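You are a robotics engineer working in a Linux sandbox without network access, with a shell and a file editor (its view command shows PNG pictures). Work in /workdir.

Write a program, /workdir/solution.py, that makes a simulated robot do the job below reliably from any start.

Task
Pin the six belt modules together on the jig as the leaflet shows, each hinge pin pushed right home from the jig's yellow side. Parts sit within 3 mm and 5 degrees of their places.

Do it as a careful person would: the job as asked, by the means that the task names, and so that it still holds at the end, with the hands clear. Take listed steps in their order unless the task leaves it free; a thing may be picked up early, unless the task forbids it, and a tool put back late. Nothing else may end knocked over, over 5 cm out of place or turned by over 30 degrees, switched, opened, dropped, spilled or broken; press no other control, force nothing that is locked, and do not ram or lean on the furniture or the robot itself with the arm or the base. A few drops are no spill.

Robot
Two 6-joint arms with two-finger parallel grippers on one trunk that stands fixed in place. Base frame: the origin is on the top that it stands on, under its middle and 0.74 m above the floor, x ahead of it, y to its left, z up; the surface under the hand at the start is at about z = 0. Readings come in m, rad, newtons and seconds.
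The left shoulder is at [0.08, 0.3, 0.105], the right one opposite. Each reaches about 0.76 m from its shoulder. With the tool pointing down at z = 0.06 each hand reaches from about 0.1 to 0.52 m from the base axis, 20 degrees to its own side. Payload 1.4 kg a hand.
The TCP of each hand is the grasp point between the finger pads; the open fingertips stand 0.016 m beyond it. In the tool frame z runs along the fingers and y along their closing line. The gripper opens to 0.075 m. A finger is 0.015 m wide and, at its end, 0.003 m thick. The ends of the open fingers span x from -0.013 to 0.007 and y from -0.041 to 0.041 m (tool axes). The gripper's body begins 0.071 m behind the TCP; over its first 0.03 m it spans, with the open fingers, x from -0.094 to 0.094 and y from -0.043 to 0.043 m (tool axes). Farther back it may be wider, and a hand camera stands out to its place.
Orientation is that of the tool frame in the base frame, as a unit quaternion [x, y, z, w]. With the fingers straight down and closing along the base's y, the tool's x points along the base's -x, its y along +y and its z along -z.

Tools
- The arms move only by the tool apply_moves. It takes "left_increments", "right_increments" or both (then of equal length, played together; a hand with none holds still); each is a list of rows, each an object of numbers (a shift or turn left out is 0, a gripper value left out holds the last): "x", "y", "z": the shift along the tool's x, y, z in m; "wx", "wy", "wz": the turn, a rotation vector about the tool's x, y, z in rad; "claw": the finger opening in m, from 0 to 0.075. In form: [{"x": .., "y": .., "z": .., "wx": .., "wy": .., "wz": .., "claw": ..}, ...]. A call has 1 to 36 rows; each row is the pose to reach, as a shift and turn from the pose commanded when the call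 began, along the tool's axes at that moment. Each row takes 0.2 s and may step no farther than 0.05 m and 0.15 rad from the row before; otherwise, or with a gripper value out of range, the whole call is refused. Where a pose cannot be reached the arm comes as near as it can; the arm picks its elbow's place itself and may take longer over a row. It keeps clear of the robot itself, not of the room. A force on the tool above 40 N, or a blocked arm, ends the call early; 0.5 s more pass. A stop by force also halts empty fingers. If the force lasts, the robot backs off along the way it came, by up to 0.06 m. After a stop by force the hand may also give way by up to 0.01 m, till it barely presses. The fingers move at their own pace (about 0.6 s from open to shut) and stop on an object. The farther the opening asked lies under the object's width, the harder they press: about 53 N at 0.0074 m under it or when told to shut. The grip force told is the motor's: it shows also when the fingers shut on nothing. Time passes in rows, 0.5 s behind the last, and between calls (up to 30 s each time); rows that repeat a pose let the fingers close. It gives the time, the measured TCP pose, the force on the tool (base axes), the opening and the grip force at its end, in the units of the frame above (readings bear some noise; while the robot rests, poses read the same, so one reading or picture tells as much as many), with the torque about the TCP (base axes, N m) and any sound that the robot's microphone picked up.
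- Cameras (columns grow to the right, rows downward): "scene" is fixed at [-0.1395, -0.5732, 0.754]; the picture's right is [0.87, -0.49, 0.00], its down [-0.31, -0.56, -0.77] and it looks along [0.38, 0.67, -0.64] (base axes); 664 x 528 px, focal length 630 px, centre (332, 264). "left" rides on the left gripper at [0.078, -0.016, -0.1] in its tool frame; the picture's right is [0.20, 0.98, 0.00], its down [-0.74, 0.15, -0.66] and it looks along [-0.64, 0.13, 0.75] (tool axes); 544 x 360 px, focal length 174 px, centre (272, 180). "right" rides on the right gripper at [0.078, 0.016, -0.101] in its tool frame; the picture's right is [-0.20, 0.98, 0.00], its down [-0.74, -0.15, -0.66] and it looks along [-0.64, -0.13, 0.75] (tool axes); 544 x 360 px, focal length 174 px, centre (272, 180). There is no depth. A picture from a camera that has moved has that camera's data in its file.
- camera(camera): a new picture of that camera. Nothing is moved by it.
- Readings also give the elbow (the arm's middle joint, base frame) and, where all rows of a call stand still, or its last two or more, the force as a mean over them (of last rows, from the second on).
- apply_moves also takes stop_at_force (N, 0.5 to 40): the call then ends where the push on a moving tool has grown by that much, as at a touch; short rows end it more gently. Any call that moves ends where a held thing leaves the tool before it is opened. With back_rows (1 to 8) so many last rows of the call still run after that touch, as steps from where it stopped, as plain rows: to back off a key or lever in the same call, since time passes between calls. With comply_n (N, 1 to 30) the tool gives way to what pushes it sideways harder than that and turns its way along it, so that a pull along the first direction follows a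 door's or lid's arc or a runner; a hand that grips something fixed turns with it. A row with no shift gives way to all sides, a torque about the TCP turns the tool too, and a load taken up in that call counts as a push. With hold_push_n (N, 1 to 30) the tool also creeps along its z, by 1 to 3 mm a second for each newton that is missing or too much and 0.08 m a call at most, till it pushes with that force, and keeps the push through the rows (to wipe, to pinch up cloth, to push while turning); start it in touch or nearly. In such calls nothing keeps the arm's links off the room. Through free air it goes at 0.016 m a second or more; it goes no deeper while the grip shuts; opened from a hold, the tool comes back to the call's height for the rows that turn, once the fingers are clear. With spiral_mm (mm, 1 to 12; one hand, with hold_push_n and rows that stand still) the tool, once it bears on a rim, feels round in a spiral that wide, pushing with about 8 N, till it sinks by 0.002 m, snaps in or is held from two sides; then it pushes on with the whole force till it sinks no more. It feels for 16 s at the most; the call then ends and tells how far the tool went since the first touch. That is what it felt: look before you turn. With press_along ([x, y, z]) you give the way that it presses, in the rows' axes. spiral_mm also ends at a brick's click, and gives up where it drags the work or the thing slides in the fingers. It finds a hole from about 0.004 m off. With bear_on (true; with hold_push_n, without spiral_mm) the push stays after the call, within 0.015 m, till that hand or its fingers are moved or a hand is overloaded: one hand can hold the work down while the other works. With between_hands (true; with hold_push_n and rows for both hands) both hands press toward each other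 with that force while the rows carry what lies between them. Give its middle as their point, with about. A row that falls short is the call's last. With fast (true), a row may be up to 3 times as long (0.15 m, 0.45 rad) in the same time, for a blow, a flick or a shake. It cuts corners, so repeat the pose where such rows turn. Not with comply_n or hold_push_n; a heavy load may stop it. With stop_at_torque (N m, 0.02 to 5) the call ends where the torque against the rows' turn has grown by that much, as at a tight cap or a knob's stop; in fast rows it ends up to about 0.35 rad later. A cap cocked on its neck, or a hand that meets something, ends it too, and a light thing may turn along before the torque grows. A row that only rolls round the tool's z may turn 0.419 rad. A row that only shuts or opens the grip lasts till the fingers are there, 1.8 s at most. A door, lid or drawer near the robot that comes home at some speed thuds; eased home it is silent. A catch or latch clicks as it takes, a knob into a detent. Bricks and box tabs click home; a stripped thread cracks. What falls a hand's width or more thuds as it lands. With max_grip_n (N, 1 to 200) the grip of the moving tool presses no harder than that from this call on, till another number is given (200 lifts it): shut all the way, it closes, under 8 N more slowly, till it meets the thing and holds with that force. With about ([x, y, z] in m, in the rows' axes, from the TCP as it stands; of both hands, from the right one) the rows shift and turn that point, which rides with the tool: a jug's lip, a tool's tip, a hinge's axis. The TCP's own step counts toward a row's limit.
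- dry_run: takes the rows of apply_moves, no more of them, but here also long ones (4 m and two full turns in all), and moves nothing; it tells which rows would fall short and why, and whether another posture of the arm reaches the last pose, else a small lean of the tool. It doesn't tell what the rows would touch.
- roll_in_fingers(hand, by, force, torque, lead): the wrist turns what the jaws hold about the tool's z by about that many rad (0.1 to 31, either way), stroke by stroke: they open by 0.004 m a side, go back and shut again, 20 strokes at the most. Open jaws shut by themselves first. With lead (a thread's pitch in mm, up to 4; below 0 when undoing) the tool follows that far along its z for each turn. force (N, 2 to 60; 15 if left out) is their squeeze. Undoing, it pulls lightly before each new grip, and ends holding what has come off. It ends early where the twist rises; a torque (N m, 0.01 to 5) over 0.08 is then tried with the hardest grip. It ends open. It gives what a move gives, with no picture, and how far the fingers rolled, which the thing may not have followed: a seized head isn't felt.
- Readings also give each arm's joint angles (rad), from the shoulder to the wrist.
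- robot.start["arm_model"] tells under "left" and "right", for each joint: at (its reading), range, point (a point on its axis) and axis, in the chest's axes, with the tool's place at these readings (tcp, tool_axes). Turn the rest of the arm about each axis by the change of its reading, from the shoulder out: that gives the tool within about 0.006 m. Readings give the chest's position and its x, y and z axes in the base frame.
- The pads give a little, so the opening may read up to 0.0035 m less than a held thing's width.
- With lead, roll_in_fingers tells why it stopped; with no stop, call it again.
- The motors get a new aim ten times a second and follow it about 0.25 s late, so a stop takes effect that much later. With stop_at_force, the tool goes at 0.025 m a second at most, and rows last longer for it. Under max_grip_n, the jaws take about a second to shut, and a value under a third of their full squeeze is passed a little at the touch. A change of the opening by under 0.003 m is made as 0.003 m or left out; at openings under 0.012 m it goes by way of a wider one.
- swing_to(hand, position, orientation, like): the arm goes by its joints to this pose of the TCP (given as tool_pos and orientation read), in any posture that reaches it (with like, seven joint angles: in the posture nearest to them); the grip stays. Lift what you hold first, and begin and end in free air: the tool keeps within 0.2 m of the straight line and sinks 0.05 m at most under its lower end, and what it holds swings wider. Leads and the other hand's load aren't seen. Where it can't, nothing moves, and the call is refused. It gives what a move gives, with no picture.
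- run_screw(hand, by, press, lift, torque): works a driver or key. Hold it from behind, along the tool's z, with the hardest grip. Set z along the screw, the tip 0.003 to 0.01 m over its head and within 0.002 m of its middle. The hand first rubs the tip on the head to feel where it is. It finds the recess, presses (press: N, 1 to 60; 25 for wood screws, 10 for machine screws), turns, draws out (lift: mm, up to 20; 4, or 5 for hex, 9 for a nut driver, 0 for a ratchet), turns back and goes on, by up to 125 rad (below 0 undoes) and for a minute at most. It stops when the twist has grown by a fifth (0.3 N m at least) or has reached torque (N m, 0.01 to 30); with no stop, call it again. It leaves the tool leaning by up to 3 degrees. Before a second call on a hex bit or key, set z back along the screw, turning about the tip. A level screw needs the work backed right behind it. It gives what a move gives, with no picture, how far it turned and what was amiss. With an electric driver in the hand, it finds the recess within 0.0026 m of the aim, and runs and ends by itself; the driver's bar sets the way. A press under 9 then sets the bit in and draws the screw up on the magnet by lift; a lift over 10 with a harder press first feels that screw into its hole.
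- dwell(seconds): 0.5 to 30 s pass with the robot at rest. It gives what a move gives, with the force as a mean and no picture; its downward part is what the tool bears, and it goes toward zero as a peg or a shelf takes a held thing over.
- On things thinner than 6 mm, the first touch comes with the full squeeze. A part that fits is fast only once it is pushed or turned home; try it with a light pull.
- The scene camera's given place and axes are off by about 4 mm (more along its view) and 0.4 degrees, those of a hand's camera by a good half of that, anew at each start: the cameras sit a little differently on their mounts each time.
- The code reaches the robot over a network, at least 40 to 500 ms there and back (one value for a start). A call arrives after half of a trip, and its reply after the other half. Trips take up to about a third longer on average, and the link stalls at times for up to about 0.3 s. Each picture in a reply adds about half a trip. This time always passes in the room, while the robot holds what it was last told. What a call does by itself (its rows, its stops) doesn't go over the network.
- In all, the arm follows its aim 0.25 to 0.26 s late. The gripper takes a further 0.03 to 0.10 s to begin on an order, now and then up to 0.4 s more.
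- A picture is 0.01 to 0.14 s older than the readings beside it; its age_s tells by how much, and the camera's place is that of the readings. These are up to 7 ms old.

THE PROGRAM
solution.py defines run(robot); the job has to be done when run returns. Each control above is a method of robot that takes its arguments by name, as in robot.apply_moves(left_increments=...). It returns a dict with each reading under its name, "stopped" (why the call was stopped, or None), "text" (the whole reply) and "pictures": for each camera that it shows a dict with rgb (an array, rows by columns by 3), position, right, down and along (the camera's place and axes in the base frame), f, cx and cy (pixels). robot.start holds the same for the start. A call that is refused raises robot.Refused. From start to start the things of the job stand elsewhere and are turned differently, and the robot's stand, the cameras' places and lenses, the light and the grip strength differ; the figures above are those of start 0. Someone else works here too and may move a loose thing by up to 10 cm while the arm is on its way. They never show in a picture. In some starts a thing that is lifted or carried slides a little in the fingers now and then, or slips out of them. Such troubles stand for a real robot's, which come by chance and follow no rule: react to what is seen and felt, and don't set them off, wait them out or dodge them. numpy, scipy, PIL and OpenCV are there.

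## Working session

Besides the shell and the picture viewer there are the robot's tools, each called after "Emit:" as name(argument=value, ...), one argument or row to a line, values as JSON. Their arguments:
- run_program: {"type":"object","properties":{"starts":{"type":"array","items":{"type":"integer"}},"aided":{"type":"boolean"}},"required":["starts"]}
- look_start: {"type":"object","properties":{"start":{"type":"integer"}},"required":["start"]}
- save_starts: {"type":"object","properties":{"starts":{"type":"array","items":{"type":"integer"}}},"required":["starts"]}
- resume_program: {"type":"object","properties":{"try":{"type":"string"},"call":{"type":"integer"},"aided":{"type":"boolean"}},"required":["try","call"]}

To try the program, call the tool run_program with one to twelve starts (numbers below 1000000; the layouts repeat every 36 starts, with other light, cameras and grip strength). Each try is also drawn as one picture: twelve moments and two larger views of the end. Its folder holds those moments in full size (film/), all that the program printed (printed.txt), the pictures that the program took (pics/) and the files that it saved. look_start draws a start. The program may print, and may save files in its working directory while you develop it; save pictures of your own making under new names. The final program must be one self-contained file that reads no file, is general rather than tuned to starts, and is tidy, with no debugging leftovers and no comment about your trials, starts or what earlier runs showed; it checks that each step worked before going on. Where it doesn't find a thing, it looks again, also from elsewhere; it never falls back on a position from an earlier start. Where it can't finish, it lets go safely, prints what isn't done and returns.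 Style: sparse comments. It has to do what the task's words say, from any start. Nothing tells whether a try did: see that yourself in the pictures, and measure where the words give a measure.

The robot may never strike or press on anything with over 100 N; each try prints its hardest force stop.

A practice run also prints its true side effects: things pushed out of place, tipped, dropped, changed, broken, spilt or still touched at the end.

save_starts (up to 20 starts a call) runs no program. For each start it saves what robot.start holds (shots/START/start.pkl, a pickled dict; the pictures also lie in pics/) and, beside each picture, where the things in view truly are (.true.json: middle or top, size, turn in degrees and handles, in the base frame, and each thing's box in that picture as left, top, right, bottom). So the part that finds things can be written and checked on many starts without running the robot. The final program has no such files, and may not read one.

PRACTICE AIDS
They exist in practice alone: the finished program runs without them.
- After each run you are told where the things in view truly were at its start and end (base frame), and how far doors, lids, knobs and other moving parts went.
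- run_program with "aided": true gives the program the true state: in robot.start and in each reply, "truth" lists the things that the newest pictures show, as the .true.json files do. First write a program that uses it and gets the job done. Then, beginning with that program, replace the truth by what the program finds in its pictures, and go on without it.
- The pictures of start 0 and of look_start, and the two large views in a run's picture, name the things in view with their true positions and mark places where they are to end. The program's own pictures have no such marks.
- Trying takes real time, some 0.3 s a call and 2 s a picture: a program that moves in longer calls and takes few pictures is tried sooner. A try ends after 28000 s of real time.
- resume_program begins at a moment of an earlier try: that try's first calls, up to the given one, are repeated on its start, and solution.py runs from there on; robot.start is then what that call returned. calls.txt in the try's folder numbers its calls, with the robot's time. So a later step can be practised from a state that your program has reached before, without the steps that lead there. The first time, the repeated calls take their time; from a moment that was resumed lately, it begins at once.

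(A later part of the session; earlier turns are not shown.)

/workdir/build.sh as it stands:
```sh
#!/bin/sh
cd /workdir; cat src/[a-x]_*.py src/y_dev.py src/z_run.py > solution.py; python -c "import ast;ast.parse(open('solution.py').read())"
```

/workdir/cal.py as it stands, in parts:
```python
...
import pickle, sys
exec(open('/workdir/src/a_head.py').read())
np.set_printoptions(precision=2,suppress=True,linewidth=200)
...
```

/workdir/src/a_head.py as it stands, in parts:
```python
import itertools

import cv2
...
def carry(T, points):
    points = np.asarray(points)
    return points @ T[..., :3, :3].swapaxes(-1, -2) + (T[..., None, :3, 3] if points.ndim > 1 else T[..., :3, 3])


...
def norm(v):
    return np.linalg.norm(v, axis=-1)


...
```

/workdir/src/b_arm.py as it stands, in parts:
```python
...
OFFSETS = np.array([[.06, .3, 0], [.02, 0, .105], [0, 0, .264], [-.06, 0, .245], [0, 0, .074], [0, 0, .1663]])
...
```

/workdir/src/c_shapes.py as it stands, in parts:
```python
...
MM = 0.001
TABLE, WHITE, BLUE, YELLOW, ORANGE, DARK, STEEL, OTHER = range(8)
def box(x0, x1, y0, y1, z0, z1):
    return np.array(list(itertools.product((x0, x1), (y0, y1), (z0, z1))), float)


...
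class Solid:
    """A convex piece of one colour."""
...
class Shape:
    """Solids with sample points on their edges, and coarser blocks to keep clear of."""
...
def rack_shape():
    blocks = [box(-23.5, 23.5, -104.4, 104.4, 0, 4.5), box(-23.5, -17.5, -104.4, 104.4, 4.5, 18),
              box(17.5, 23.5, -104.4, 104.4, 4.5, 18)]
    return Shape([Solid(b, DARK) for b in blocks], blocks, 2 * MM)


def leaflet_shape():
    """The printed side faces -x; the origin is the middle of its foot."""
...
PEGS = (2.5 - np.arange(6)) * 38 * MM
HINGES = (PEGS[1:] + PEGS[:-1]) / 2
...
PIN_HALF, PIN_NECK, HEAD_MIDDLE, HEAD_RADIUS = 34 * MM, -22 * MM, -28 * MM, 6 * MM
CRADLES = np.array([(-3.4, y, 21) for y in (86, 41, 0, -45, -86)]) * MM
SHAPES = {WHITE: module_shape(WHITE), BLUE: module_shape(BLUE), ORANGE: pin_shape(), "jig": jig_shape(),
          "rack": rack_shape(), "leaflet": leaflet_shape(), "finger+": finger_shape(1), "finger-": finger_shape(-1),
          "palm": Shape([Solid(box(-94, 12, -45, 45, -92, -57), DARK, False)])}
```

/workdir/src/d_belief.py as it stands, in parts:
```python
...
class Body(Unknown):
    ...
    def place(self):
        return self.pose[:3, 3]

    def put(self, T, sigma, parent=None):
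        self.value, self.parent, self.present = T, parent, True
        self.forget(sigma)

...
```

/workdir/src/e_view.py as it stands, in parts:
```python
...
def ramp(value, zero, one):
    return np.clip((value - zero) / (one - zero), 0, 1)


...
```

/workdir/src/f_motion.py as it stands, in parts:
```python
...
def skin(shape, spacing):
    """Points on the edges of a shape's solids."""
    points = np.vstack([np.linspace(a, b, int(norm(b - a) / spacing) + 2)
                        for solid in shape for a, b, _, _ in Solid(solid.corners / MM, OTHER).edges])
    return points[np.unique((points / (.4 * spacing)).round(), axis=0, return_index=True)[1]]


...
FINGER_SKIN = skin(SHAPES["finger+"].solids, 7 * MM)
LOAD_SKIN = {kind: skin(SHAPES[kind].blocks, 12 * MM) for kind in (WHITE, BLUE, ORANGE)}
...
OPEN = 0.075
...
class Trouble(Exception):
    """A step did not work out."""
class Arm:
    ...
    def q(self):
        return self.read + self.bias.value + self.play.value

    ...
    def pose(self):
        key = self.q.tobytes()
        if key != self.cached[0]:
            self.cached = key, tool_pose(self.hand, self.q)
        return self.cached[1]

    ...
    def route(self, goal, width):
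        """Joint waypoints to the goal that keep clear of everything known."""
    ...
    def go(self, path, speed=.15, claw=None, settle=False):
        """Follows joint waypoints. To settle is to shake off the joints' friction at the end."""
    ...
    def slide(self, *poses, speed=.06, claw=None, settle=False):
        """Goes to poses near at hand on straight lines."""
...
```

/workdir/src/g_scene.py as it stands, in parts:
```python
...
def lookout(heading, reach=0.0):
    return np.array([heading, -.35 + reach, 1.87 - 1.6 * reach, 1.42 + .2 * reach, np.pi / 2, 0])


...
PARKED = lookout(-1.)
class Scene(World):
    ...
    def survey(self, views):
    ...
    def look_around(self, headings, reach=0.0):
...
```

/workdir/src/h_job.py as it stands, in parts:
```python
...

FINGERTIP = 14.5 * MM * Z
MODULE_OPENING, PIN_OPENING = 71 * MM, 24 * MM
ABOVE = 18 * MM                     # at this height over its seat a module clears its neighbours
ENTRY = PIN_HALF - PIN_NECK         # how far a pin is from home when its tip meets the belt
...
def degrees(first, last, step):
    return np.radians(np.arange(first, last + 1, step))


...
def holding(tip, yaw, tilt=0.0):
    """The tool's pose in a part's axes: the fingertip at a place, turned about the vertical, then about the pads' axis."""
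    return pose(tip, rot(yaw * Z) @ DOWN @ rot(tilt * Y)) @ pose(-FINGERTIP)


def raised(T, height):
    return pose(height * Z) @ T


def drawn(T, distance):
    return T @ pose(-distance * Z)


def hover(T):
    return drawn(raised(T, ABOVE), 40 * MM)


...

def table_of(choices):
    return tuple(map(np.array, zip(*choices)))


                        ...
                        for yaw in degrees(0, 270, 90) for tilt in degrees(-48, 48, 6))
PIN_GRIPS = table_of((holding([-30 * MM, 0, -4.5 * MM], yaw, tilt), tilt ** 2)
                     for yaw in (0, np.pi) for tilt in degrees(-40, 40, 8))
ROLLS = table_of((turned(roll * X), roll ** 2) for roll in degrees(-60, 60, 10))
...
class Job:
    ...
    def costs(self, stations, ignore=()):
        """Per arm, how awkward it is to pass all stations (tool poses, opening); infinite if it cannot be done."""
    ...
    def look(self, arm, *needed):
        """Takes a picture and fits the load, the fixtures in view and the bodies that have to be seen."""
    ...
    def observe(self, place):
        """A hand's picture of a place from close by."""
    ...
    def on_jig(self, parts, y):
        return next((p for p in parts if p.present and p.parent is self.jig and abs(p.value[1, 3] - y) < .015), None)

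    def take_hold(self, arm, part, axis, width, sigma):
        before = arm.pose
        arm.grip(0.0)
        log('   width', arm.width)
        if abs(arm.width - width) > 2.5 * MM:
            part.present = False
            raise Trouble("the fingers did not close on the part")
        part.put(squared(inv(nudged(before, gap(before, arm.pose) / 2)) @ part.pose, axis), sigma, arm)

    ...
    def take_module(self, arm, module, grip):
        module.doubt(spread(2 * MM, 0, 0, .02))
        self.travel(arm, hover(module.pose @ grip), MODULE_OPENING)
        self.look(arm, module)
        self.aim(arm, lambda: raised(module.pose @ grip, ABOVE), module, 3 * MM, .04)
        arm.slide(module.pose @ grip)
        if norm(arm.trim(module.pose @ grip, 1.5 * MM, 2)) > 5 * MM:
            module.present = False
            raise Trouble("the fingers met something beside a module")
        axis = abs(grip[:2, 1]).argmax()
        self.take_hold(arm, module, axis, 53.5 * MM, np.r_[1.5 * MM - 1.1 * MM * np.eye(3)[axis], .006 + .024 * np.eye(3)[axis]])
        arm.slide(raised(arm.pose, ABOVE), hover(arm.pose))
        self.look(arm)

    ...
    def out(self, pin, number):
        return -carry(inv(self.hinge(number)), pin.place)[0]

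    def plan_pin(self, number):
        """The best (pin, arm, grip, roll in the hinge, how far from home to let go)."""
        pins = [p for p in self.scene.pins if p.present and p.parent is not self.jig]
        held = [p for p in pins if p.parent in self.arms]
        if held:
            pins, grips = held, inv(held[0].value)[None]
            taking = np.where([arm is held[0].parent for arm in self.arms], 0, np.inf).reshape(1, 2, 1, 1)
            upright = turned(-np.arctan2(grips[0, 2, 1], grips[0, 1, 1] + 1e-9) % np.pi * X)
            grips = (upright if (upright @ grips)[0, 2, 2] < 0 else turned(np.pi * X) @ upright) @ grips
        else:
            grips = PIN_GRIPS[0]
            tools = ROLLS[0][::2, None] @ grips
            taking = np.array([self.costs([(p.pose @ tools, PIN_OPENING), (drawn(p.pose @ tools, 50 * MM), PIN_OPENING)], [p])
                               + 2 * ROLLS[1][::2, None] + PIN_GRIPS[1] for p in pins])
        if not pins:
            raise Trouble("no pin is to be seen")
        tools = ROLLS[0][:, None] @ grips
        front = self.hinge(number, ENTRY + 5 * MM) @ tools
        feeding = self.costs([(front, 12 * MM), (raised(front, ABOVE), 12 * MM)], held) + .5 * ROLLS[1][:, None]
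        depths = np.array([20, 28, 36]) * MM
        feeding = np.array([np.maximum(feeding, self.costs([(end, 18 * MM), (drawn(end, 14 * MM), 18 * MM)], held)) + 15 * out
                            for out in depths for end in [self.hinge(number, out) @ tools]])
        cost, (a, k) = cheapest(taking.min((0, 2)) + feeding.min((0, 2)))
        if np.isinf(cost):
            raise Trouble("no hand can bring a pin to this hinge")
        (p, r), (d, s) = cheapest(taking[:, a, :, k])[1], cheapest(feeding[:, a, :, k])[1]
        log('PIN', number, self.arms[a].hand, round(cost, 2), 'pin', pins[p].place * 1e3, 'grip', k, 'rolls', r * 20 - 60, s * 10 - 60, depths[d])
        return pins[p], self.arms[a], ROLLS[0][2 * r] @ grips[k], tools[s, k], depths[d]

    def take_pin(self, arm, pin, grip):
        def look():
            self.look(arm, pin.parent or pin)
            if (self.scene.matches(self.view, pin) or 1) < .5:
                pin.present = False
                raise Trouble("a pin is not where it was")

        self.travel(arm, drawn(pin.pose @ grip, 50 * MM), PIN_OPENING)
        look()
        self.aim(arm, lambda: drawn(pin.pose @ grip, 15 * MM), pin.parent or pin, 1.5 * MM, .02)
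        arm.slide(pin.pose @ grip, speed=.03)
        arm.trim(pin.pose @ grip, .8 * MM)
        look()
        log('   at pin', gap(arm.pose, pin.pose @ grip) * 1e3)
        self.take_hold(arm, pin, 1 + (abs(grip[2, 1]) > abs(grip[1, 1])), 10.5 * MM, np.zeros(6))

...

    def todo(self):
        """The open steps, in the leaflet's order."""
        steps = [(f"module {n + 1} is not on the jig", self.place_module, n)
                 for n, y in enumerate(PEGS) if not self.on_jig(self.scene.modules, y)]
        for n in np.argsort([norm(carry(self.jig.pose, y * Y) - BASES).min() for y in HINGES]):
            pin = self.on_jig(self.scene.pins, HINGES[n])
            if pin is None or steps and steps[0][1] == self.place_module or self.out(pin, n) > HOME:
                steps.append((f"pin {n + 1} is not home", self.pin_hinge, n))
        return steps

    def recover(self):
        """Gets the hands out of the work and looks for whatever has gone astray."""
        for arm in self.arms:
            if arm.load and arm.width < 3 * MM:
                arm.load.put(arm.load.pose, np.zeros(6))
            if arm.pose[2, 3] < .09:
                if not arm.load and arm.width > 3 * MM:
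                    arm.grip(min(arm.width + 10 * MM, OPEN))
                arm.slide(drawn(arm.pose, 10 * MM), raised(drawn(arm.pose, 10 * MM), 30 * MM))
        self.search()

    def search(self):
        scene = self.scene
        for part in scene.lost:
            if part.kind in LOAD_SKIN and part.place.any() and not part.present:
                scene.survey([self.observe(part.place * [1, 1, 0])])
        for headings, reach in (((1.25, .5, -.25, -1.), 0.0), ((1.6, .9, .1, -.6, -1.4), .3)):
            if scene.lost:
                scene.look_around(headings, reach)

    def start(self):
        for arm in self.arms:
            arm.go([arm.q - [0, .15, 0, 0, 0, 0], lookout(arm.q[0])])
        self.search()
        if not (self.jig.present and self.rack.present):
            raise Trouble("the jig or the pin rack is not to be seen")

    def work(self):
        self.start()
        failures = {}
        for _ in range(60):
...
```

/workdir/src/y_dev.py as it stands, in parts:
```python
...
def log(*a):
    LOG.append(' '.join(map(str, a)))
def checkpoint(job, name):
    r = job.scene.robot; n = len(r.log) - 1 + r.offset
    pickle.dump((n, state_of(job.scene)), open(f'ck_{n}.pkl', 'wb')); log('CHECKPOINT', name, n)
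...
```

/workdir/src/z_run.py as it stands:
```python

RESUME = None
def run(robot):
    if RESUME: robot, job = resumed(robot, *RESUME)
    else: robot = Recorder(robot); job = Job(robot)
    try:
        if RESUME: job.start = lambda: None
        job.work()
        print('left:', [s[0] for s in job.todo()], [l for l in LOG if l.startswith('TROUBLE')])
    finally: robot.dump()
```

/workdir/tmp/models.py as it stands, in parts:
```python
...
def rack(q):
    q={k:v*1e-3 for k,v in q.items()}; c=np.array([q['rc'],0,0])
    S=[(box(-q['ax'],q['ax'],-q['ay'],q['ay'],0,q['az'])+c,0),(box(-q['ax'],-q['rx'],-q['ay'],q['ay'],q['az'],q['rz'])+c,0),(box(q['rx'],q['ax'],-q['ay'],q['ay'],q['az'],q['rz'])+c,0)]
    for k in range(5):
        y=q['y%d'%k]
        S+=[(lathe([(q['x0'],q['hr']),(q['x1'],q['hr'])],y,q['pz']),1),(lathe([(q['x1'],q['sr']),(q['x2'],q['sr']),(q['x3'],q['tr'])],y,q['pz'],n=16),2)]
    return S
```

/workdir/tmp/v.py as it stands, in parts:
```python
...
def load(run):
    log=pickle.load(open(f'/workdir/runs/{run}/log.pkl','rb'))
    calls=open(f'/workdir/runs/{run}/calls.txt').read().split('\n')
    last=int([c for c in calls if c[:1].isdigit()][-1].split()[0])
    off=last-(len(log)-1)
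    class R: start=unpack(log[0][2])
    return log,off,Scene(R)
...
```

View /workdir/tmp/a.png

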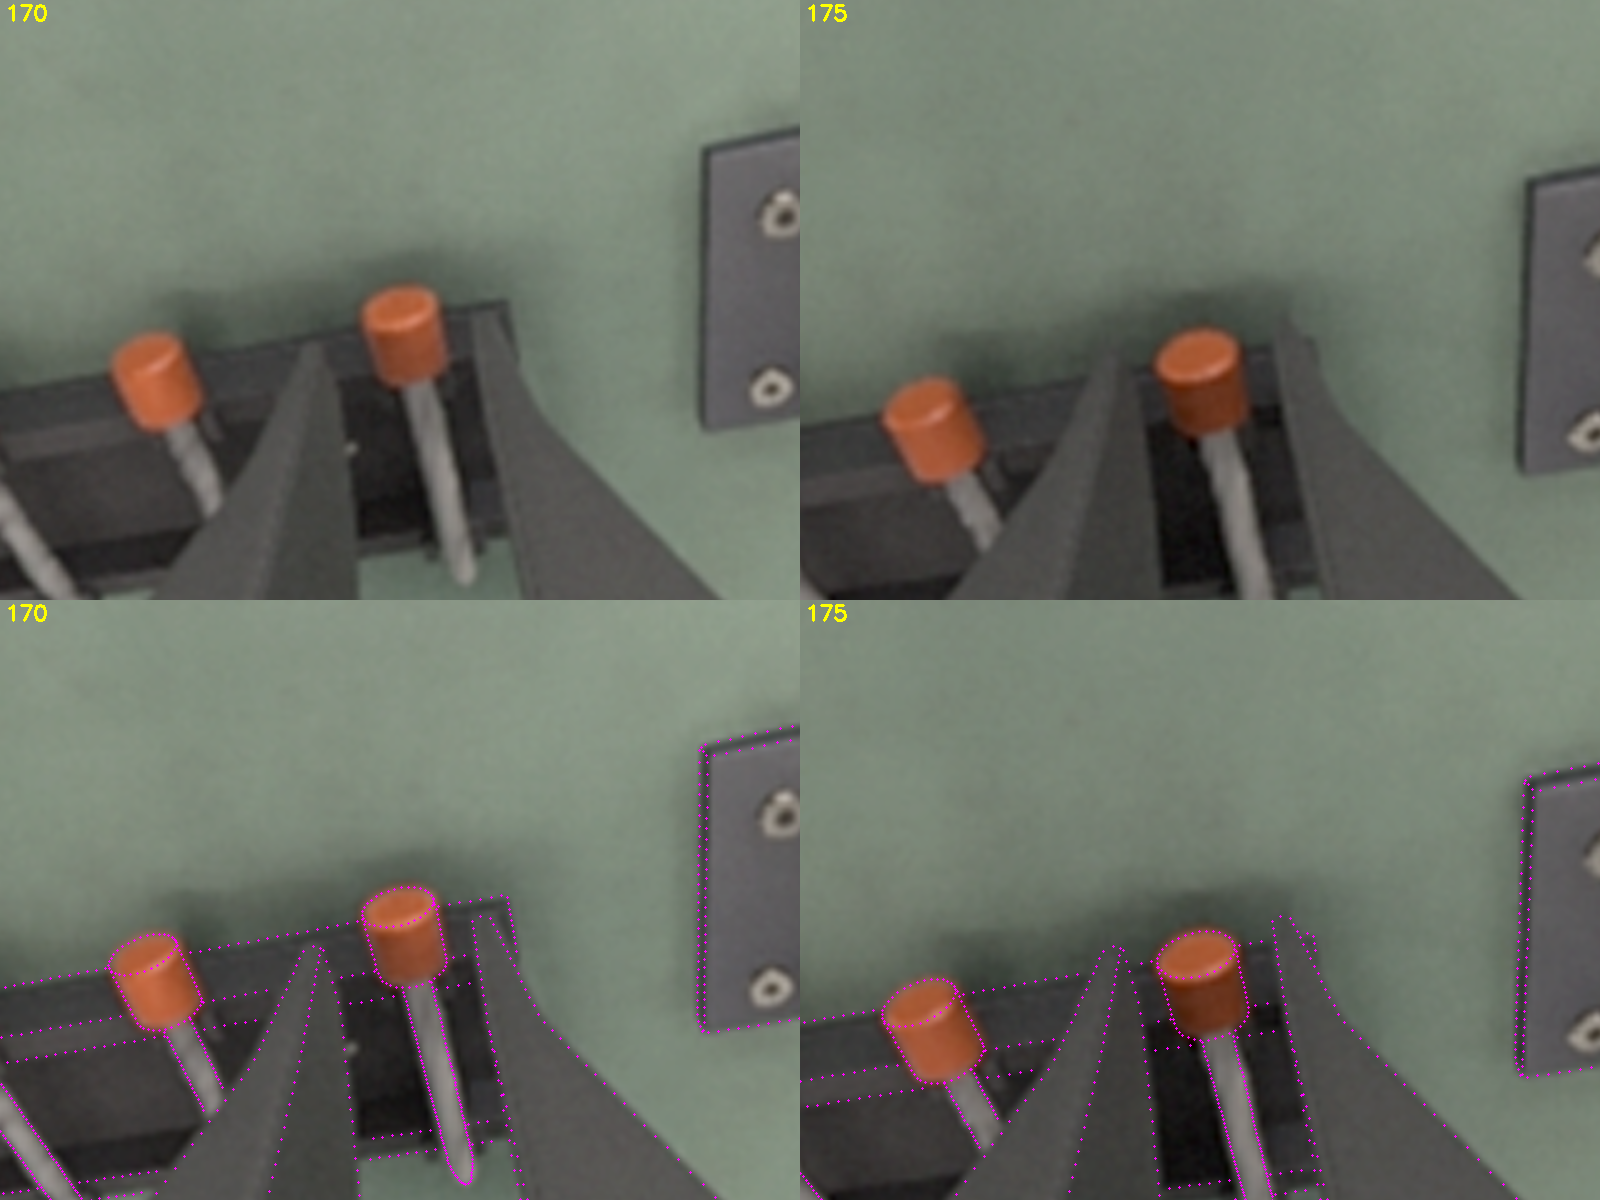

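```bash
cd /workdir && python - <<'E'
import re
p='src/c_shapes.py'; s=open(p).read()
s=s.replace("""    return Shape([Solid(b, DARK) for b in blocks], blocks, 2 * MM)


def leaflet""","""    lugs = [box(-23.5, -17.5, -6.5, 6.5, 18, 23) + y * Y for y in CRADLES[:, 1] / MM]
    return Shape([Solid(b, DARK) for b in blocks], blocks + lugs, 2 * MM)


def leaflet""")
open(p,'w').write(s)
p='src/h_job.py'; s=open(p).read()
s=s.replace('''def table_of(choices):''','''def pin_grip(yaw, tilt):
    """As far onto a pin's head as the lugs of its cradle allow; costly if little of the head is between the pads."""
    grip = holding([-30 * MM, 0, -4 * MM], yaw, tilt)
    rim = carry(grip, FINGER_RIM)
    back = max(rim[rim[:, 2] < 2.5 * MM, 0].max() - PIN_NECK, 0)
    touched = np.clip(rim[rim[:, 2] < 0, 0] - back, -PIN_HALF, PIN_NECK)
    return pose(-back * X) @ grip, tilt ** 2 + 3 * ramp(np.ptp(touched), 10 * MM, 4 * MM) ** 2


def table_of(choices):''')
s=s.replace('''PIN_GRIPS = table_of((holding([-30 * MM, 0, -4.5 * MM], yaw, tilt), tilt ** 2)
                     for yaw in (0, np.pi) for tilt in degrees(-40, 40, 8))''','''PIN_GRIPS = table_of(pin_grip(yaw, tilt) for yaw in (0, np.pi) for tilt in degrees(-40, 40, 8))''')
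s=s.replace('''FINGERTIP = 14.5 * MM * Z
''','''FINGERTIP = 14.5 * MM * Z
FINGER_RIM = skin(SHAPES["finger+"].solids[:1], .5 * MM)
''')
open(p,'w').write(s)
E
cat > tmp/t1.py <<'E'
exec(open('/workdir/tmp/lib.py').read())
print(len(FINGER_SKIN))
for (T,c),(y,t) in zip(zip(*PIN_GRIPS),itertools.product((0,180),range(-40,41,8))):
    print(y,t,carry(T,FINGERTIP)*1e3,'%.2f'%c, T[:3,2].round(2)*100)
E
python tmp/t1.py; grep -n "truth" runs/016_start13/printed.txt | head -3; cat runs/016_start13/printed.txt | tail -40
```

```text
171
0 -40 [-30.   0.  -4.] 1.25 [ 64.   0. -77.]
0 -32 [-30.   0.  -4.] 0.68 [ 53.   0. -85.]
0 -24 [-30.   0.  -4.] 0.26 [ 41.   0. -91.]
0 -16 [-30.   0.  -4.] 0.09 [ 28.   0. -96.]
0 -8 [-30.4   0.   -4. ] 0.02 [ 14.   0. -99.]
0 0 [-32.5   0.   -4. ] 0.01 [   0.    0. -100.]
0 8 [-35.2   0.   -4. ] 0.11 [-14.   0. -99.]
0 16 [-38.9   0.   -4. ] 0.35 [-28.   0. -96.]
0 24 [-45.1   0.   -4. ] 1.18 [-41.   0. -91.]
0 32 [-57.7   0.   -4. ] 3.31 [-53.   0. -85.]
0 40 [-62.2   0.   -4. ] 0.49 [-64.   0. -77.]
180 -40 [-35.5   0.   -4. ] 0.49 [-64.   0. -77.]
180 -32 [-33.1   0.   -4. ] 0.31 [-53.   0. -85.]
180 -24 [-31.5   0.   -4. ] 0.18 [-41.   0. -91.]
180 -16 [-30.1   0.   -4. ] 0.08 [-28.   0. -96.]
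180 -8 [-30.   0.  -4.] 0.02 [-14.   0. -99.]
180 0 [-30.   0.  -4.] 0.00 [   0.    0. -100.]
180 8 [-30.   0.  -4.] 0.02 [ 14.  -0. -99.]
180 16 [-30.   0.  -4.] 0.09 [ 28.  -0. -96.]
180 24 [-30.   0.  -4.] 0.21 [ 41.  -0. -91.]
180 32 [-30.   0.  -4.] 0.41 [ 53.  -0. -85.]
180 40 [-30.   0.  -4.] 0.82 [ 64.  -0. -77.]
    self.lift_pin(arm, pin)
    ~~~~~~~~~~~~~^^^^^^^^^^
  File "solution.py", line 1448, in lift_pin
    arm.slide(raised(arm.pose, ABOVE), hover(arm.pose))
    ~~~~~~~~~^^^^^^^^^^^^^^^^^^^^^^^^^^^^^^^^^^^^^^^^^^
  File "solution.py", line 879, in slide
    self.go(rows, speed, claw, settle)
    ~~~~~~~^^^^^^^^^^^^^^^^^^^^^^^^^^^
  File "solution.py", line 831, in go
    self.send(rows, claw)
    ~~~~~~~~~^^^^^^^^^^^^
  File "solution.py", line 809, in send
    raise Trouble(f"the {self.hand} arm was stopped: {reply['stopped'] or 'out of reach'}")
<run_path>.Trouble: the right arm was stopped: stopped in row 5 (right hand): the force on the tool passed its limit at 47 N (the readings are from after the stop); the commanded pose is now the measured one

During handling of the above exception, another exception occurred:

Traceback (most recent call last):
  File "solution.py", line 1663, in run
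    job.work()
    ~~~~~~~~^^
  File "solution.py", line 1582, in work
    self.recover()
    ~~~~~~~~~~~~^^
  File "solution.py", line 1549, in recover
    arm.slide(drawn(arm.pose, 10 * MM), raised(drawn(arm.pose, 10 * MM), 30 * MM))
    ~~~~~~~~~^^^^^^^^^^^^^^^^^^^^^^^^^^^^^^^^^^^^^^^^^^^^^^^^^^^^^^^^^^^^^^^^^^^^^
  File "solution.py", line 879, in slide
    self.go(rows, speed, claw, settle)
    ~~~~~~~^^^^^^^^^^^^^^^^^^^^^^^^^^^
  File "solution.py", line 831, in go
    self.send(rows, claw)
    ~~~~~~~~~^^^^^^^^^^^^
  File "solution.py", line 809, in send
    raise Trouble(f"the {self.hand} arm was stopped: {reply['stopped'] or 'out of reach'}")
<run_path>.Trouble: the right arm was stopped: stopped in row 5 (right hand): the force on the tool passed its limit at 43 N (the readings are from after the stop); the commanded pose is now the measured one
```

```bash
cd /workdir && python - <<'E'
p='src/h_job.py'; s=open(p).read()
s=s.replace('''PIN_GRIPS = table_of(pin_grip(yaw, tilt) for yaw in (0, np.pi) for tilt in degrees(-40, 40, 8))''',
'''PIN_GRIPS = table_of(pin_grip(yaw, tilt) for yaw, most in ((0, 24), (np.pi, 40)) for tilt in degrees(-40, most, 8))''')
s=s.replace('''    def take_hold(self, arm, part, axis, width, sigma):
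        before = arm.pose
        arm.grip(0.0)
        log('   width', arm.width)
        if abs(arm.width - width) > 2.5 * MM:
''','''    def take_hold(self, arm, part, axis, width, sigma):
        before = arm.pose
        arm.grip(0.0)
        log('   width', arm.width)
        if not width - 3.6 * MM < arm.width < width:
''')
s=s.replace("self.take_hold(arm, module, axis, 53.5 * MM,","self.take_hold(arm, module, axis, 55.2 * MM,")
s=s.replace("(abs(grip[2, 1]) > abs(grip[1, 1])), 10.5 * MM,","(abs(grip[2, 1]) > abs(grip[1, 1])), 12 * MM,")
s=s.replace('''            taking = np.array([self.costs([(p.pose @ tools, PIN_OPENING), (drawn(p.pose @ tools, 50 * MM), PIN_OPENING)], [p])
                               + 2 * ROLLS[1][::2, None] + PIN_GRIPS[1] for p in pins])''','''            taking = np.array([self.costs([(T, PIN_OPENING), (T, 12 * MM), (drawn(T, 50 * MM), PIN_OPENING)], [p])
                               + 2 * ROLLS[1][::2, None] + PIN_GRIPS[1] for p in pins for T in [p.pose @ tools]])''')
i=s.index("    def todo(self):"); 
s=s[:i]+'''    def todo(self):
        """The open steps, in the leaflet's order."""
        steps = [(f"module {n + 1} is not on the jig", self.place_module, n)
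                 for n, y in enumerate(PEGS) if not self.on_jig(self.scene.modules, y)]
        unfinished = bool(steps)
        for n in np.argsort([norm(carry(self.jig.pose, y * Y) - BASES).min() for y in HINGES]):
            pin = self.on_jig(self.scene.pins, HINGES[n])
            if unfinished or pin is None or self.out(pin, n) > HOME:
                steps.append((f"pin {n + 1} is not home", None if unfinished else self.pin_hinge, n))
        return steps

    def back_off(self, arm):
        """Takes a hand out of the work; what will not come along is let go."""
        for _ in range(3):
            if arm.pose[2, 3] > .085:
                return
            try:
                if not arm.load and arm.width > 3 * MM:
                    arm.grip(min(arm.width + 9 * MM, OPEN))
                arm.slide(drawn(arm.pose, 10 * MM), raised(drawn(arm.pose, 10 * MM), .09 - arm.pose[2, 3]))
            except Trouble:
                self.lose(arm.load)

    def lose(self, part):
        if part:
            part.put(part.pose, np.zeros(6))
            part.present = False

    def recover(self):
        for arm in self.arms:
            if arm.width < 3 * MM:
                self.lose(arm.load)
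            self.back_off(arm)
        self.search()

    def search(self):
        """Looks for whatever has gone astray: first where it last was, then all around."""
        scene = self.scene
        for part in scene.lost:
            if part.kind in LOAD_SKIN and part.place.any() and not part.present:
                with contextlib.suppress(Trouble):
                    scene.survey([self.observe(part.place * [1, 1, 0])])
        for headings, reach in (((1.25, .5, -.25, -1.), 0.0), ((1.6, .9, .1, -.6, -1.4), .3)):
            if scene.lost:
                scene.look_around(headings, reach)

    def start(self):
        for arm in self.arms:
            arm.go([arm.q - [0, .15, 0, 0, 0, 0], lookout(arm.q[0])])
        self.search()
        if not (self.jig.present and self.rack.present):
            raise Trouble("the jig or the pin rack is not to be seen")

    def work(self):
        self.start()
        attempts, failures = collections.Counter(), collections.Counter()
        while steps := [step for step in self.todo() if step[1] and attempts[step[0]] < 7]:
            name, step, number = steps[0]
            checkpoint(self, name)
            attempts[name] += 1
            try:
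                step(number, failures[name])
            except Trouble as why:
                log('TROUBLE', name, why)
                failures[name] += 1
                with contextlib.suppress(Trouble):
                    self.recover()
        for arm in self.arms:
            arm.go(arm.route(PARKED, arm.width), .25)


HOME = 1.5 * MM
BASES = np.array([OFFSETS[0], OFFSETS[0] * [1, -1, 1]])
'''
s=s.replace('''        arm.slide(raised(arm.pose, ABOVE), hover(arm.pose))
        self.look(arm)

    def feed_pin''','''        try:
            arm.slide(raised(arm.pose, ABOVE), hover(arm.pose))
        except Trouble:
            self.lose(pin)
            raise
        self.look(arm)

    def feed_pin''')
open(p,'w').write(s)
p='src/a_head.py'; s=open(p).read()
s=s.replace("import itertools\n","import collections\nimport contextlib\nimport itertools\n")
open(p,'w').write(s)
E
sed -i "s/^RESUME = .*/RESUME = ('016_start13', '166')/" src/z_run.py; ./build.sh
```

```text
(no output)
```

Emit:
resume_program(
  try="016_start13",
  call=166,
  aided=true,
)

```text
start 13: the program ran to its end; ended at 799 s after 231 calls; force stops 0; side effects: none; picture: runs/017_start13/film.png
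truly, at the start (base frame, m): belt module middle [0.21, 0.149, 0.008], turned 53.0 degrees; flight module middle [0.304, 0.207, 0.022], turned 25.0 degrees; belt module middle [0.333, 0.11, 0.008], turned 117.0 degrees; belt module middle [0.164, 0.304, 0.008], turned 149.0 degrees; flight module middle [0.273, 0.398, 0.022], turned 51.0 degrees; belt module middle [0.376, 0.368, 0.008], turned -30.0 degrees; hinge pin middle [0.267, -0.253, 0.021], turned -90.0 degrees; hinge pin middle [0.267, -0.298, 0.021], turned -90.0 degrees; hinge pin middle [0.267, -0.339, 0.021], turned -90.0 degrees; hinge pin middle [0.267, -0.384, 0.021], turned -90.0 degrees; hinge pin middle [0.267, -0.425, 0.021], turned -90.0 degrees; leaflet middle [0.518, -0.022, 0.133], turned -86.0 degrees
truly, at the end (base frame, m): belt module middle [0.255, 0.045, 0.044], turned 91.0 degrees; flight module middle [0.255, -0.107, 0.058], turned -90.0 degrees; belt module middle [0.255, -0.031, 0.044], turned 90.0 degrees; belt module middle [0.255, -0.145, 0.044], turned -90.0 degrees; flight module middle [0.255, 0.007, 0.058], turned -88.0 degrees; belt module middle [0.255, -0.069, 0.044], turned -90.0 degrees; hinge pin middle [0.249, -0.126, 0.044], turned -90.0 degrees; hinge pin middle [0.25, 0.026, 0.044], turned -89.0 degrees; hinge pin middle [0.25, -0.012, 0.044], turned -89.0 degrees; hinge pin middle [0.249, -0.088, 0.044], turned -90.0 degrees; hinge pin middle [0.249, -0.05, 0.044], turned -90.0 degrees
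left: [] []
```

```bash
cd /workdir && cat runs/017_start13/log.txt | cut -c1-150 | head -120
```

```text
CHECKPOINT pin 5 is not home 166
PIN 4 right 0.35 pin [ 267.1 -251.2   21.1] grip 5 rolls 0 0 0.02
      [168] jig ok e0.78 c0.88 n2571 [-1.8 -3.2 -2.4 -1.7 -0.2 -0.9]
      [168] rack ok e0.78 c0.95 n1137 [-0.1 -0.1  0.2 -0.  -0.2  0.3]
      [170] jig ok e0.88 c0.91 n2270 [-2.  -0.9 -1.1 -0.5  2.3  1.8]
      [170] rack ok e0.75 c0.96 n1204 [-0.8  0.7  0.8 -1.7 -1.7 -1.2]
   miss [-1.2 -0.2 -0.1 -0.6  2.   5.3]
      [173] jig ok e0.90 c0.91 n2164 [ 0.7  0.2  0.4 -0.1  0.5 -0.7]
      [173] rack ok e0.77 c0.95 n1210 [ 0.   0.3 -0.  -0.5 -0.2 -0.5]
   at pin [ 0.5  0.7  0.2 -0.8 -1.9 -5.2]
   width 0.0106
      [176] 4 ok e0.59 c0.91 n70 
   load True 0.62
      [176] 4 ok e0.48 c0.88 n70 
      [176] jig ok e0.79 c0.88 n2571 [-0.1 -1.1 -1.1 -1.7 -0.3 -0.6]
      [176] rack ok e0.81 c0.96 n1008 [ 0.  -0.3 -0.1  0.7  0.3  0.7]
      [178] 4 ok e0.77 c0.83 n75 
   load True 0.28
      [178] 4 ok e0.59 c0.80 n71 
      [178] jig ok e0.84 c0.87 n1979 [-2.2  1.6  1.6  1.6  7.6  2.9]
      [178] rack ok e0.80 c0.92 n827 [-0.8  0.7  0.9 -2.2 -1.  -0.9]
      [180] 4 ok e0.64 c0.83 n73 
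   load True 0.6
      [180] 4 ok e0.67 c0.81 n72 
      [180] jig ok e0.86 c0.88 n1974 [ 0.5  0.2  0.3  0.5  0.8 -1.2]
      [180] rack ok e0.75 c0.91 n808 [-0.3  0.5  0.1 -0.5 -0.9  0.3]
   miss [ 0.6  0.7 -0.   1.2 -0.6 -0.9]
      [182] 4 ok e0.68 c0.84 n74 
   load True 0.37
      [182] 4 ok e0.64 c0.80 n72 
      [182] jig ok e0.85 c0.84 n1966 [ 0.6 -0.4 -0.3 -0.1 -0.5 -0.7]
      [182] rack ok e0.75 c0.91 n812 [-0.   0.2 -0.2  0.3 -0.2  0.2]
   miss [ 0.5 -0.3  0.8  0.3  0.3 -0.5]
      [184] 4 ok e0.72 c0.81 n73 
   load True 0.38
      [184] 4 ok e0.66 c0.81 n72 
      [184] jig ok e0.85 c0.86 n1986 [-0.1  0.   0.3  0.3  0.6 -0.2]
      [184] rack ok e0.73 c0.91 n807 [-0.1  0.2 -0.1 -0.1 -0.3 -0. ]
   miss [ 0.1  0.6 -0.2  1.1  2.   2.2]
   fed 57 [-0.3 -0.6  0.5]
   fed 53 [-0.2 -0.1  0.2]
   fed 49 [ 2.3  0.5 -0.1]
   fed 45 [-0.8  0.4 -0.4]
   fed 41 [-0.7 -0.8 -0.2]
   fed 37 [-0.  -0.7 -0.4]
   fed 33 [-2.  -0.6 -0.5]
   fed 29 [ 1.2 -0.3 -1. ]
   fed 25 [ 5.2 -0.1 -0.4]
      [194] 4 ok e0.91 c0.76 n54 
   load True 0.3
      [194] 4 ok e0.71 c0.79 n53 
      [194] jig ok e0.83 c0.88 n2589 [ 1.7 -1.3  0.1  0.4 -2.9 -2.2]
      [194] rack ok e0.78 c0.92 n1043 [-0.1  0.2  0.1 -0.1 -0.5  0.6]
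   fed to 31.01154656133237
      [197] jig ok e0.81 c0.89 n2721 [-0.9 -0.2  0.4 -0.6  3.8  0.1]
      [197] rack ok e0.80 c0.91 n945 [ 0.   0.1  0.1 -0.3 -0.1  0.3]
      [197] 4 ok e0.74 c0.79 n112 
   pin out 32.108725267277926 0.99427843 [ -0.    0.8  -0.1   0.   -0.9 -18. ]
PUSH 4 right 0.07 lean 10 roll 0 yaw 90
      [199] jig ok e0.85 c0.90 n1926 [-2.5  2.7  4.2 -3.1  0.1  0.3]
      [201] jig ok e0.83 c0.89 n2021 [ 1.3  0.6  0.7 -1.3 -1.5 -2. ]
   miss [-0.4 -0.9 -0.2 -4.   0.6 -1.9]
   pushed [-0.9 -0.2 -0.2  1.4  1.5  1.5]
      [215] jig ok e0.78 c0.89 n2186 [-0.3  1.   0.9  0.9 -1.9 -3.5]
      [215] 4 ok e0.79 c0.76 n59 
   pin out 0.10889294614674361 0.95358443 [ 0.  -0.1 -0.   0.  -0.2  2.1]
CHECKPOINT pin 4 is not home 215
PIN 3 right 0.34 pin [ 268.3 -382.3   21.2] grip 5 rolls 0 0 0.02
      [217] rack ok e0.81 c0.93 n1178 [-2.1 -2.9 -6.3 -1.1 -5.2 -0.7]
      [219] rack ok e0.77 c0.94 n1221 [-2.1 -0.1 -1.   0.1 -3.5 -2.1]
   miss [ 0.  -0.3  0.1 -6.7 -0.7 -2. ]
      [221] rack ok e0.75 c0.94 n1255 [-1.8 -0.6 -0.7  0.1 -2.1 -1.3]
   at pin [ 0.1  0.2 -0.  -3.3  0.9 -0.6]
   width 0.0106
      [224] 4 ok e0.79 c0.92 n72 
   load True 0.2
      [224] 4 ok e0.73 c0.92 n71 
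      [224] rack ok e0.83 c0.94 n1038 [-0.1 -0.3 -1.5 -0.7 -3.3 -0.1]
      [226] 4 ok e0.43 c0.84 n72 
   load True 0.47
      [226] 4 ok e0.40 c0.85 n71 
      [226] jig ok e0.88 c0.88 n1730 [-2.3  3.7  2.6 -1.5  9.3  1.9]
      [226] rack ok e0.76 c0.90 n776 [-0.1  0.3 -0.3  0.2 -0.7  1. ]
      [228] 4 ok e0.67 c0.77 n73 
   load True 0.72
      [228] 4 ok e0.38 c0.80 n72 
      [228] jig ok e0.89 c0.87 n1629 [ 1.5  0.8  0.4  0.5  0.4 -2.6]
      [228] rack ok e0.71 c0.90 n780 [ 0.1  0.2 -0.5  0.8 -0.2  0.8]
   miss [-0.2  0.2  0.1  3.2 -0.5 -1.5]
   fed 57 [-0.3  0.2  0.8]
   fed 53 [0.4 0.2 0.5]
   fed 49 [-0.7  0.2  0.3]
   fed 45 [-0.4  1.  -0. ]
   fed 41 [-0.8 -0.2  0.3]
   fed 37 [-0.4 -0.2  0.5]
   fed 33 [-0.  -0.3  0.4]
   fed 29 [ 1.9 -0.4  0.6]
   fed 25 [ 4.8  0.9 -0. ]
      [238] 4 ok e0.57 c0.70 n54 
   load True 0.7
      [238] 4 ok e0.37 c0.80 n52 
      [238] jig ok e0.84 c0.88 n2321 [ 1.9 -1.1  0.1 -0.2 -1.9 -1.4]
      [238] rack ok e0.76 c0.91 n906 [ 0.5  0.2 -0.6  1.   0.1  1.6]
   fed to 30.580728244260115
      [241] jig ok e0.81 c0.86 n2505 [-1.9  0.7  0.6 -2.3  3.5  3.4]
      [241] rack ok e0.79 c0.91 n822 [-0.5 -0.1  0.6 -1.  -0.6 -0.3]
      [241] 4 ok e0.54 c0.79 n111 
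   pin out 31.88640321922992 0.95611453 [ 0.  -0.2 -0.   0.  -0.2  8.9]
PUSH 3 right 0.07 lean 10 roll 0 yaw 90
      [243] jig ok e0.81 c0.91 n2618 [-1.7  4.3  3.2 -0.2  1.7  1.4]
      [245] jig ok e0.81 c0.89 n2745 [ 0.4  1.3  0.2 -1.3  0.1 -0.5]
   miss [ 0.6 -0.8 -0.   0.7  1.  -4.8]
   pushed [  5.4  -0.7   1.3  -9.6 -38.5   1.3]
      [259] jig ok e0.71 c0.86 n2683 [-1.8 -0.6  1.2  2.5 -1.4 -4.6]
      [259] 4 ok e0.58 c0.78 n60 
   pin out 0.4802064423975738 0.987861 [ 0.  -0.2 -0.   0.  -0.3  4.5]
CHECKPOINT pin 3 is not home 259
PIN 2 right 0.37 pin [ 269.7 -423.7   21.1] grip 5 rolls 0 0 0.02
      [261] rack ok e0.78 c0.96 n1219 [-0.3 -3.1 -6.8 -0.7 -9.  -2.2]
      [263] rack ok e0.74 c0.95 n1324 [-2.  -0.6 -1.3  0.7 -2.6 -1. ]
```

View /workdir/runs/017_start13/film.png

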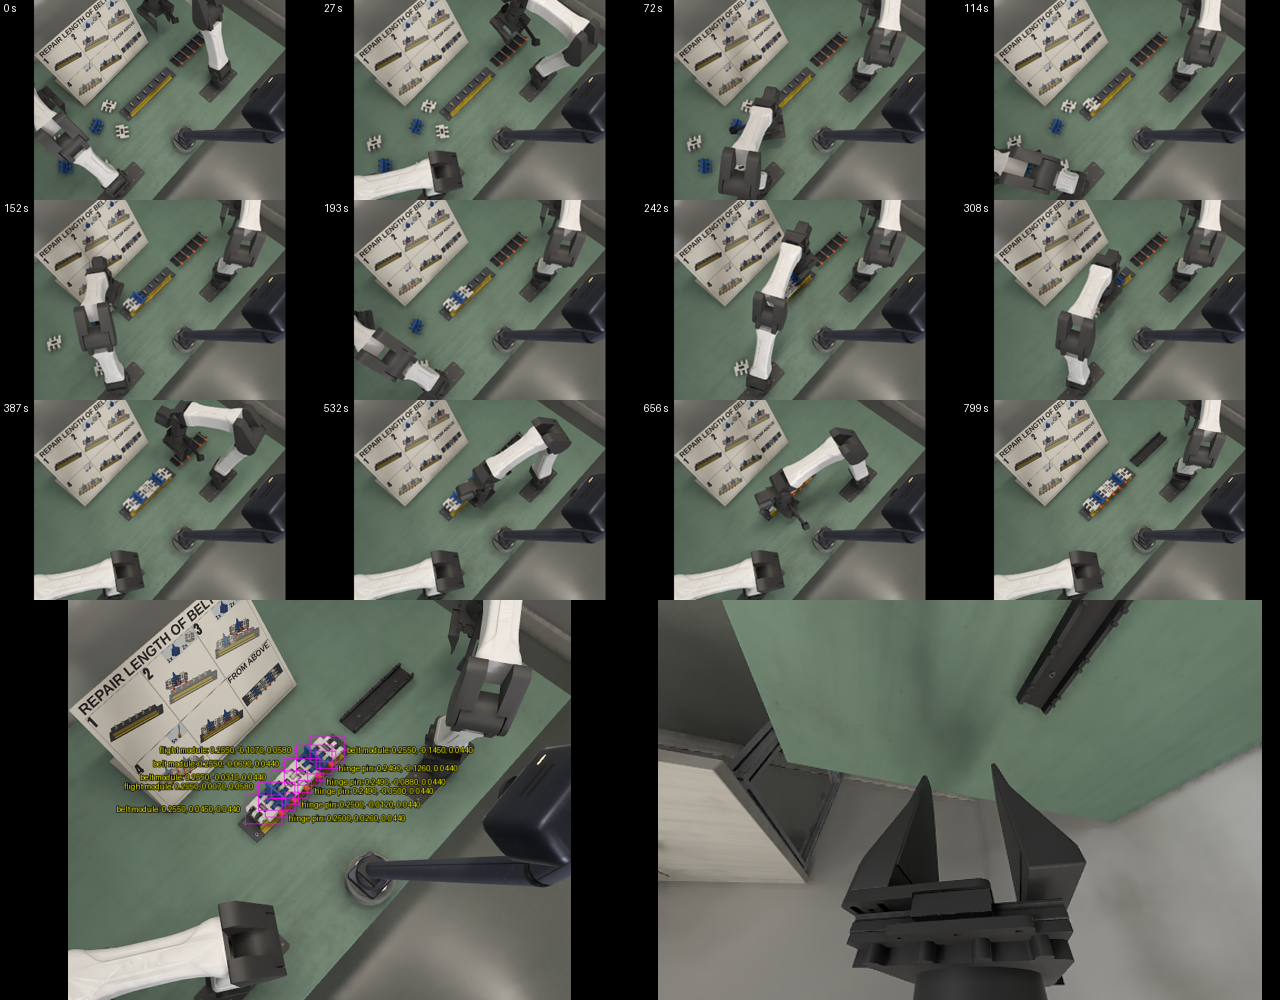

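```bash
cd /workdir && grep -E "fed|PIN|PUSH|pushed|pin out" runs/017_start13/log.txt | grep -vE "fed (57|53|49|45|41)" | tail -42; cat > tmp/rd.py <<'E'
exec(open('/workdir/tmp/v.py').read().split("if __name__")[0])
L,off,sc=load(sys.argv[1]); hand=sys.argv[2]
for n in range(int(sys.argv[3]),int(sys.argv[4])+1):
    name,k,r=L[n-off]
    if name=='camera': print(n,'camera'); continue
    rows=k.get(hand+'_increments')
    print(n,len(rows) if rows else 0,np.array(r[hand+'_tool_pos'])*1e3,'F',np.array(r[hand+'_wrist_force']),'T',np.array(r[hand+'_torque'])*100,'w %.1f'%(r[hand+'_width']*1e3),'q',np.array(r[hand+'_joint angles'])*1e3, r['stopped'] or '')
E
python tmp/rd.py 017_start13 right 184 196; python tmp/rd.py 017_start13 right 245 257; python tmp/v.py 017_start13 184 194 238 259 -c -f
```

```text
   fed 37 [-0.4 -0.2  0.5]
   fed 33 [-0.  -0.3  0.4]
   fed 29 [ 1.9 -0.4  0.6]
   fed 25 [ 4.8  0.9 -0. ]
   fed to 30.580728244260115
   pin out 31.88640321922992 0.95611453 [ 0.  -0.2 -0.   0.  -0.2  8.9]
PUSH 3 right 0.07 lean 10 roll 0 yaw 90
   pushed [  5.4  -0.7   1.3  -9.6 -38.5   1.3]
   pin out 0.4802064423975738 0.987861 [ 0.  -0.2 -0.   0.  -0.3  4.5]
PIN 2 right 0.37 pin [ 269.7 -423.7   21.1] grip 5 rolls 0 0 0.02
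   fed 37 [ 0.   0.5 -0.5]
   fed 33 [ 0.5  0.8 -0.4]
   fed 29 [ 1.5  0.3 -0.3]
   fed 25 [-0.9  0.2 -0.5]
   fed 21 [ 1.  -0.3 -0.4]
   fed to 22.428350317389516
   pin out 23.69402134247678 0.997043 [-0.   0.1 -0.   0.  -0.2 -3.4]
PUSH 2 right 0.08 lean 10 roll 0 yaw 90
   pushed [-0.  -0.1 -0.4 -2.3 -2.   7. ]
   pin out -0.5419909609785944 0.9926664 [ 0.  -0.3 -0.1  0.  -1.5  9.4]
PIN 0 right 0.61 pin [ 268.2 -295.    21.4] grip 5 rolls -20 0 0.02
   fed 37 [ 0.5  0.3 -0.4]
   fed 33 [ 0.1  0.2 -0.3]
   fed 29 [ 0.2 -0.4 -0.8]
   fed 25 [ 3.2  0.2 -0.2]
   fed 21 [ 6.5  0.5 -0.9]
   fed to 29.34692170635589
   pin out 30.806128457290416 0.9924989 [ 0.  -0.3 -0.  -0.  -0.2  4.9]
PUSH 0 right 0.08 lean 10 roll 0 yaw 90
   pushed [  2.6  -0.8  -1.1  -7.1 -13.   -5.8]
   pin out -0.23469887855254168 0.9993183 [ 0.  -0.2 -0.  -0.  -0.4  6.1]
PIN 1 right 0.64 pin [ 268.8 -336.7   21.4] grip 6 rolls 0 10 0.02
   fed 37 [ 0.6  0.3 -0.2]
   fed 33 [ 0.6 -0.3  0.2]
   fed 29 [ 0.3 -0.7 -0.3]
   fed 25 [-0.6  0.3 -0.4]
   fed 21 [0.1 0.7 0. ]
   fed to 21.329855971704585
   pin out 22.75457389770519 0.9986207 [-0.   0.2 -0.   0.  -1.  -4.6]
PUSH 1 right 0.07 lean 10 roll 0 yaw 90
   pushed [-1.7  1.   0.3  8.8  5.3 -0.7]
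   pin out -0.03220617999397102 0.9594799 [ 0.  -0.2 -0.1  0.  -1.2  4.9]
184 camera
185 2 [ 160.7 -125.    55.1] F [-0.6  0.5 -0.4] T [-2.  0. -5.] w 10.6 q [ 873. -131.    0. 2231. 1038. 1553.  834.] 
186 2 [ 164.7 -126.1   55.4] F [-0.6 -0.5  1.4] T [-5.  3.  3.] w 10.6 q [ 857. -120.    0. 2222. 1040. 1555.  810.] 
187 2 [ 166.2 -126.8   55.8] F [-2.2 -0.1  0.2] T [  2. -11.  -4.] w 10.6 q [ 852. -115.    0. 2215. 1044. 1557.  803.] 
188 2 [ 173.4 -126.1   55.8] F [-1.5 -0.5  0.8] T [-5.  3. -4.] w 10.6 q [ 833.  -98.    0. 2199. 1042. 1559.  792.] 
189 2 [ 177.3 -124.7   55.5] F [-1.4 -1.9 -0.2] T [ 4. -3. -4.] w 10.6 q [ 824.  -89.    0. 2190. 1035. 1557.  787.] 
190 2 [ 180.7 -125.4   55.8] F [-0.9  0.4 -0.2] T [-2.  2. -3.] w 10.6 q [ 810.  -79.    0. 2182. 1037. 1557.  766.] 
191 2 [ 186.6 -125.4   55.4] F [-0.5 -0.2 -1.1] T [-3.  1. -3.] w 10.6 q [ 794.  -72.    0. 2175. 1026. 1557.  752.] 
192 2 [ 187.6 -125.8   56.5] F [-1.6  1.   0.8] T [ -2. -11.   1.] w 10.6 q [ 789.  -61.    0. 2162. 1038. 1555.  744.] 
193 2 [ 187.8 -126.6   57.1] F [-3.6  0.2  1.4] T [  5. -20.   2.] w 10.6 q [ 780.  -47.    0. 2150. 1052. 1545.  726.] 
194 camera
195 4 [ 186.8 -126.3   57.6] F [ 0.2 -0.4  0.3] T [ 0.  1. -1.] w 18.5 q [ 780.  -47.    0. 2149. 1056. 1541.  724.] 
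196 5 [ 188.3 -126.4   91.3] F [ 0.5  0.  -1. ] T [ 1. -2.  1.] w 18.5 q [ 777.  -82.    0. 2044. 1187. 1543.  721.] 
245 camera
246 2 [180.5 -84.9  58.1] F [-1.2  0.6 -0.1] T [-3. -1. -6.] w 0.0 q [1230.   23.    0. 2080.  969. 1723. -386.] 
247 2 [184.  -85.5  58.9] F [-2.9 -3.2 -2.3] T [ 2. -4. -8.] w 0.0 q [1220.   23.    0. 2077.  970. 1726. -398.] 
248 2 [185.2 -86.1  58.3] F [-1.4 -0.3  0.6] T [-2. -1. -1.] w 0.0 q [1210.   24.    0. 2077.  969. 1716. -405.] 
249 2 [186.8 -86.3  58. ] F [-3.2 -1.3  0.3] T [-2. -2. -3.] w 0.0 q [1203.   31.    0. 2072.  972. 1714. -417.] 
250 2 [191.2 -85.2  58.7] F [-2.5  1.3  0.5] T [-1.  2. -3.] w 0.0 q [1182.   33.    0. 2065.  969. 1702. -436.] 
251 2 [191.5 -85.3  58.4] F [-4.3 -0.3  1.9] T [-3.  2. -3.] w 0.0 q [1178.   33.    0. 2065.  969. 1696. -440.] 
252 2 [192.1 -85.4  56.8] F [-5.2 -0.6  1. ] T [-3. -4. -2.] w 0.0 q [1168.   45.    0. 2058.  974. 1681. -447.] 
253 2 [193.2 -85.6  56.4] F [-5.8 -0.6  1.1] T [-1.  6. -4.] w 0.0 q [1155.   49.    0. 2054.  976. 1667. -459.] 
254 2 [197.3 -85.4  56.3] F [-5.5 -1.3  1. ] T [-2. 12. -5.] w 0.0 q [1136.   56.    0. 2046.  976. 1658. -473.] 
255 2 [207.6 -85.   57.1] F [-3.4  0.2  1.1] T [-4. 13. -3.] w 0.0 q [1121.   61.    0. 2040.  962. 1682. -494.] 
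256 16 [208.8 -84.1  58.5] F [1.  0.9 1.7] T [-3. -1.  4.] w 0.0 q [1121.   59.    0. 2039.  960. 1686. -497.] 
257 6 [202.8 -85.4  94.7] F [-0.2  0.3  0. ] T [2. 1. 3.] w 0.0 q [1155.   16.    0. 1939. 1105. 1719. -468.] 
```

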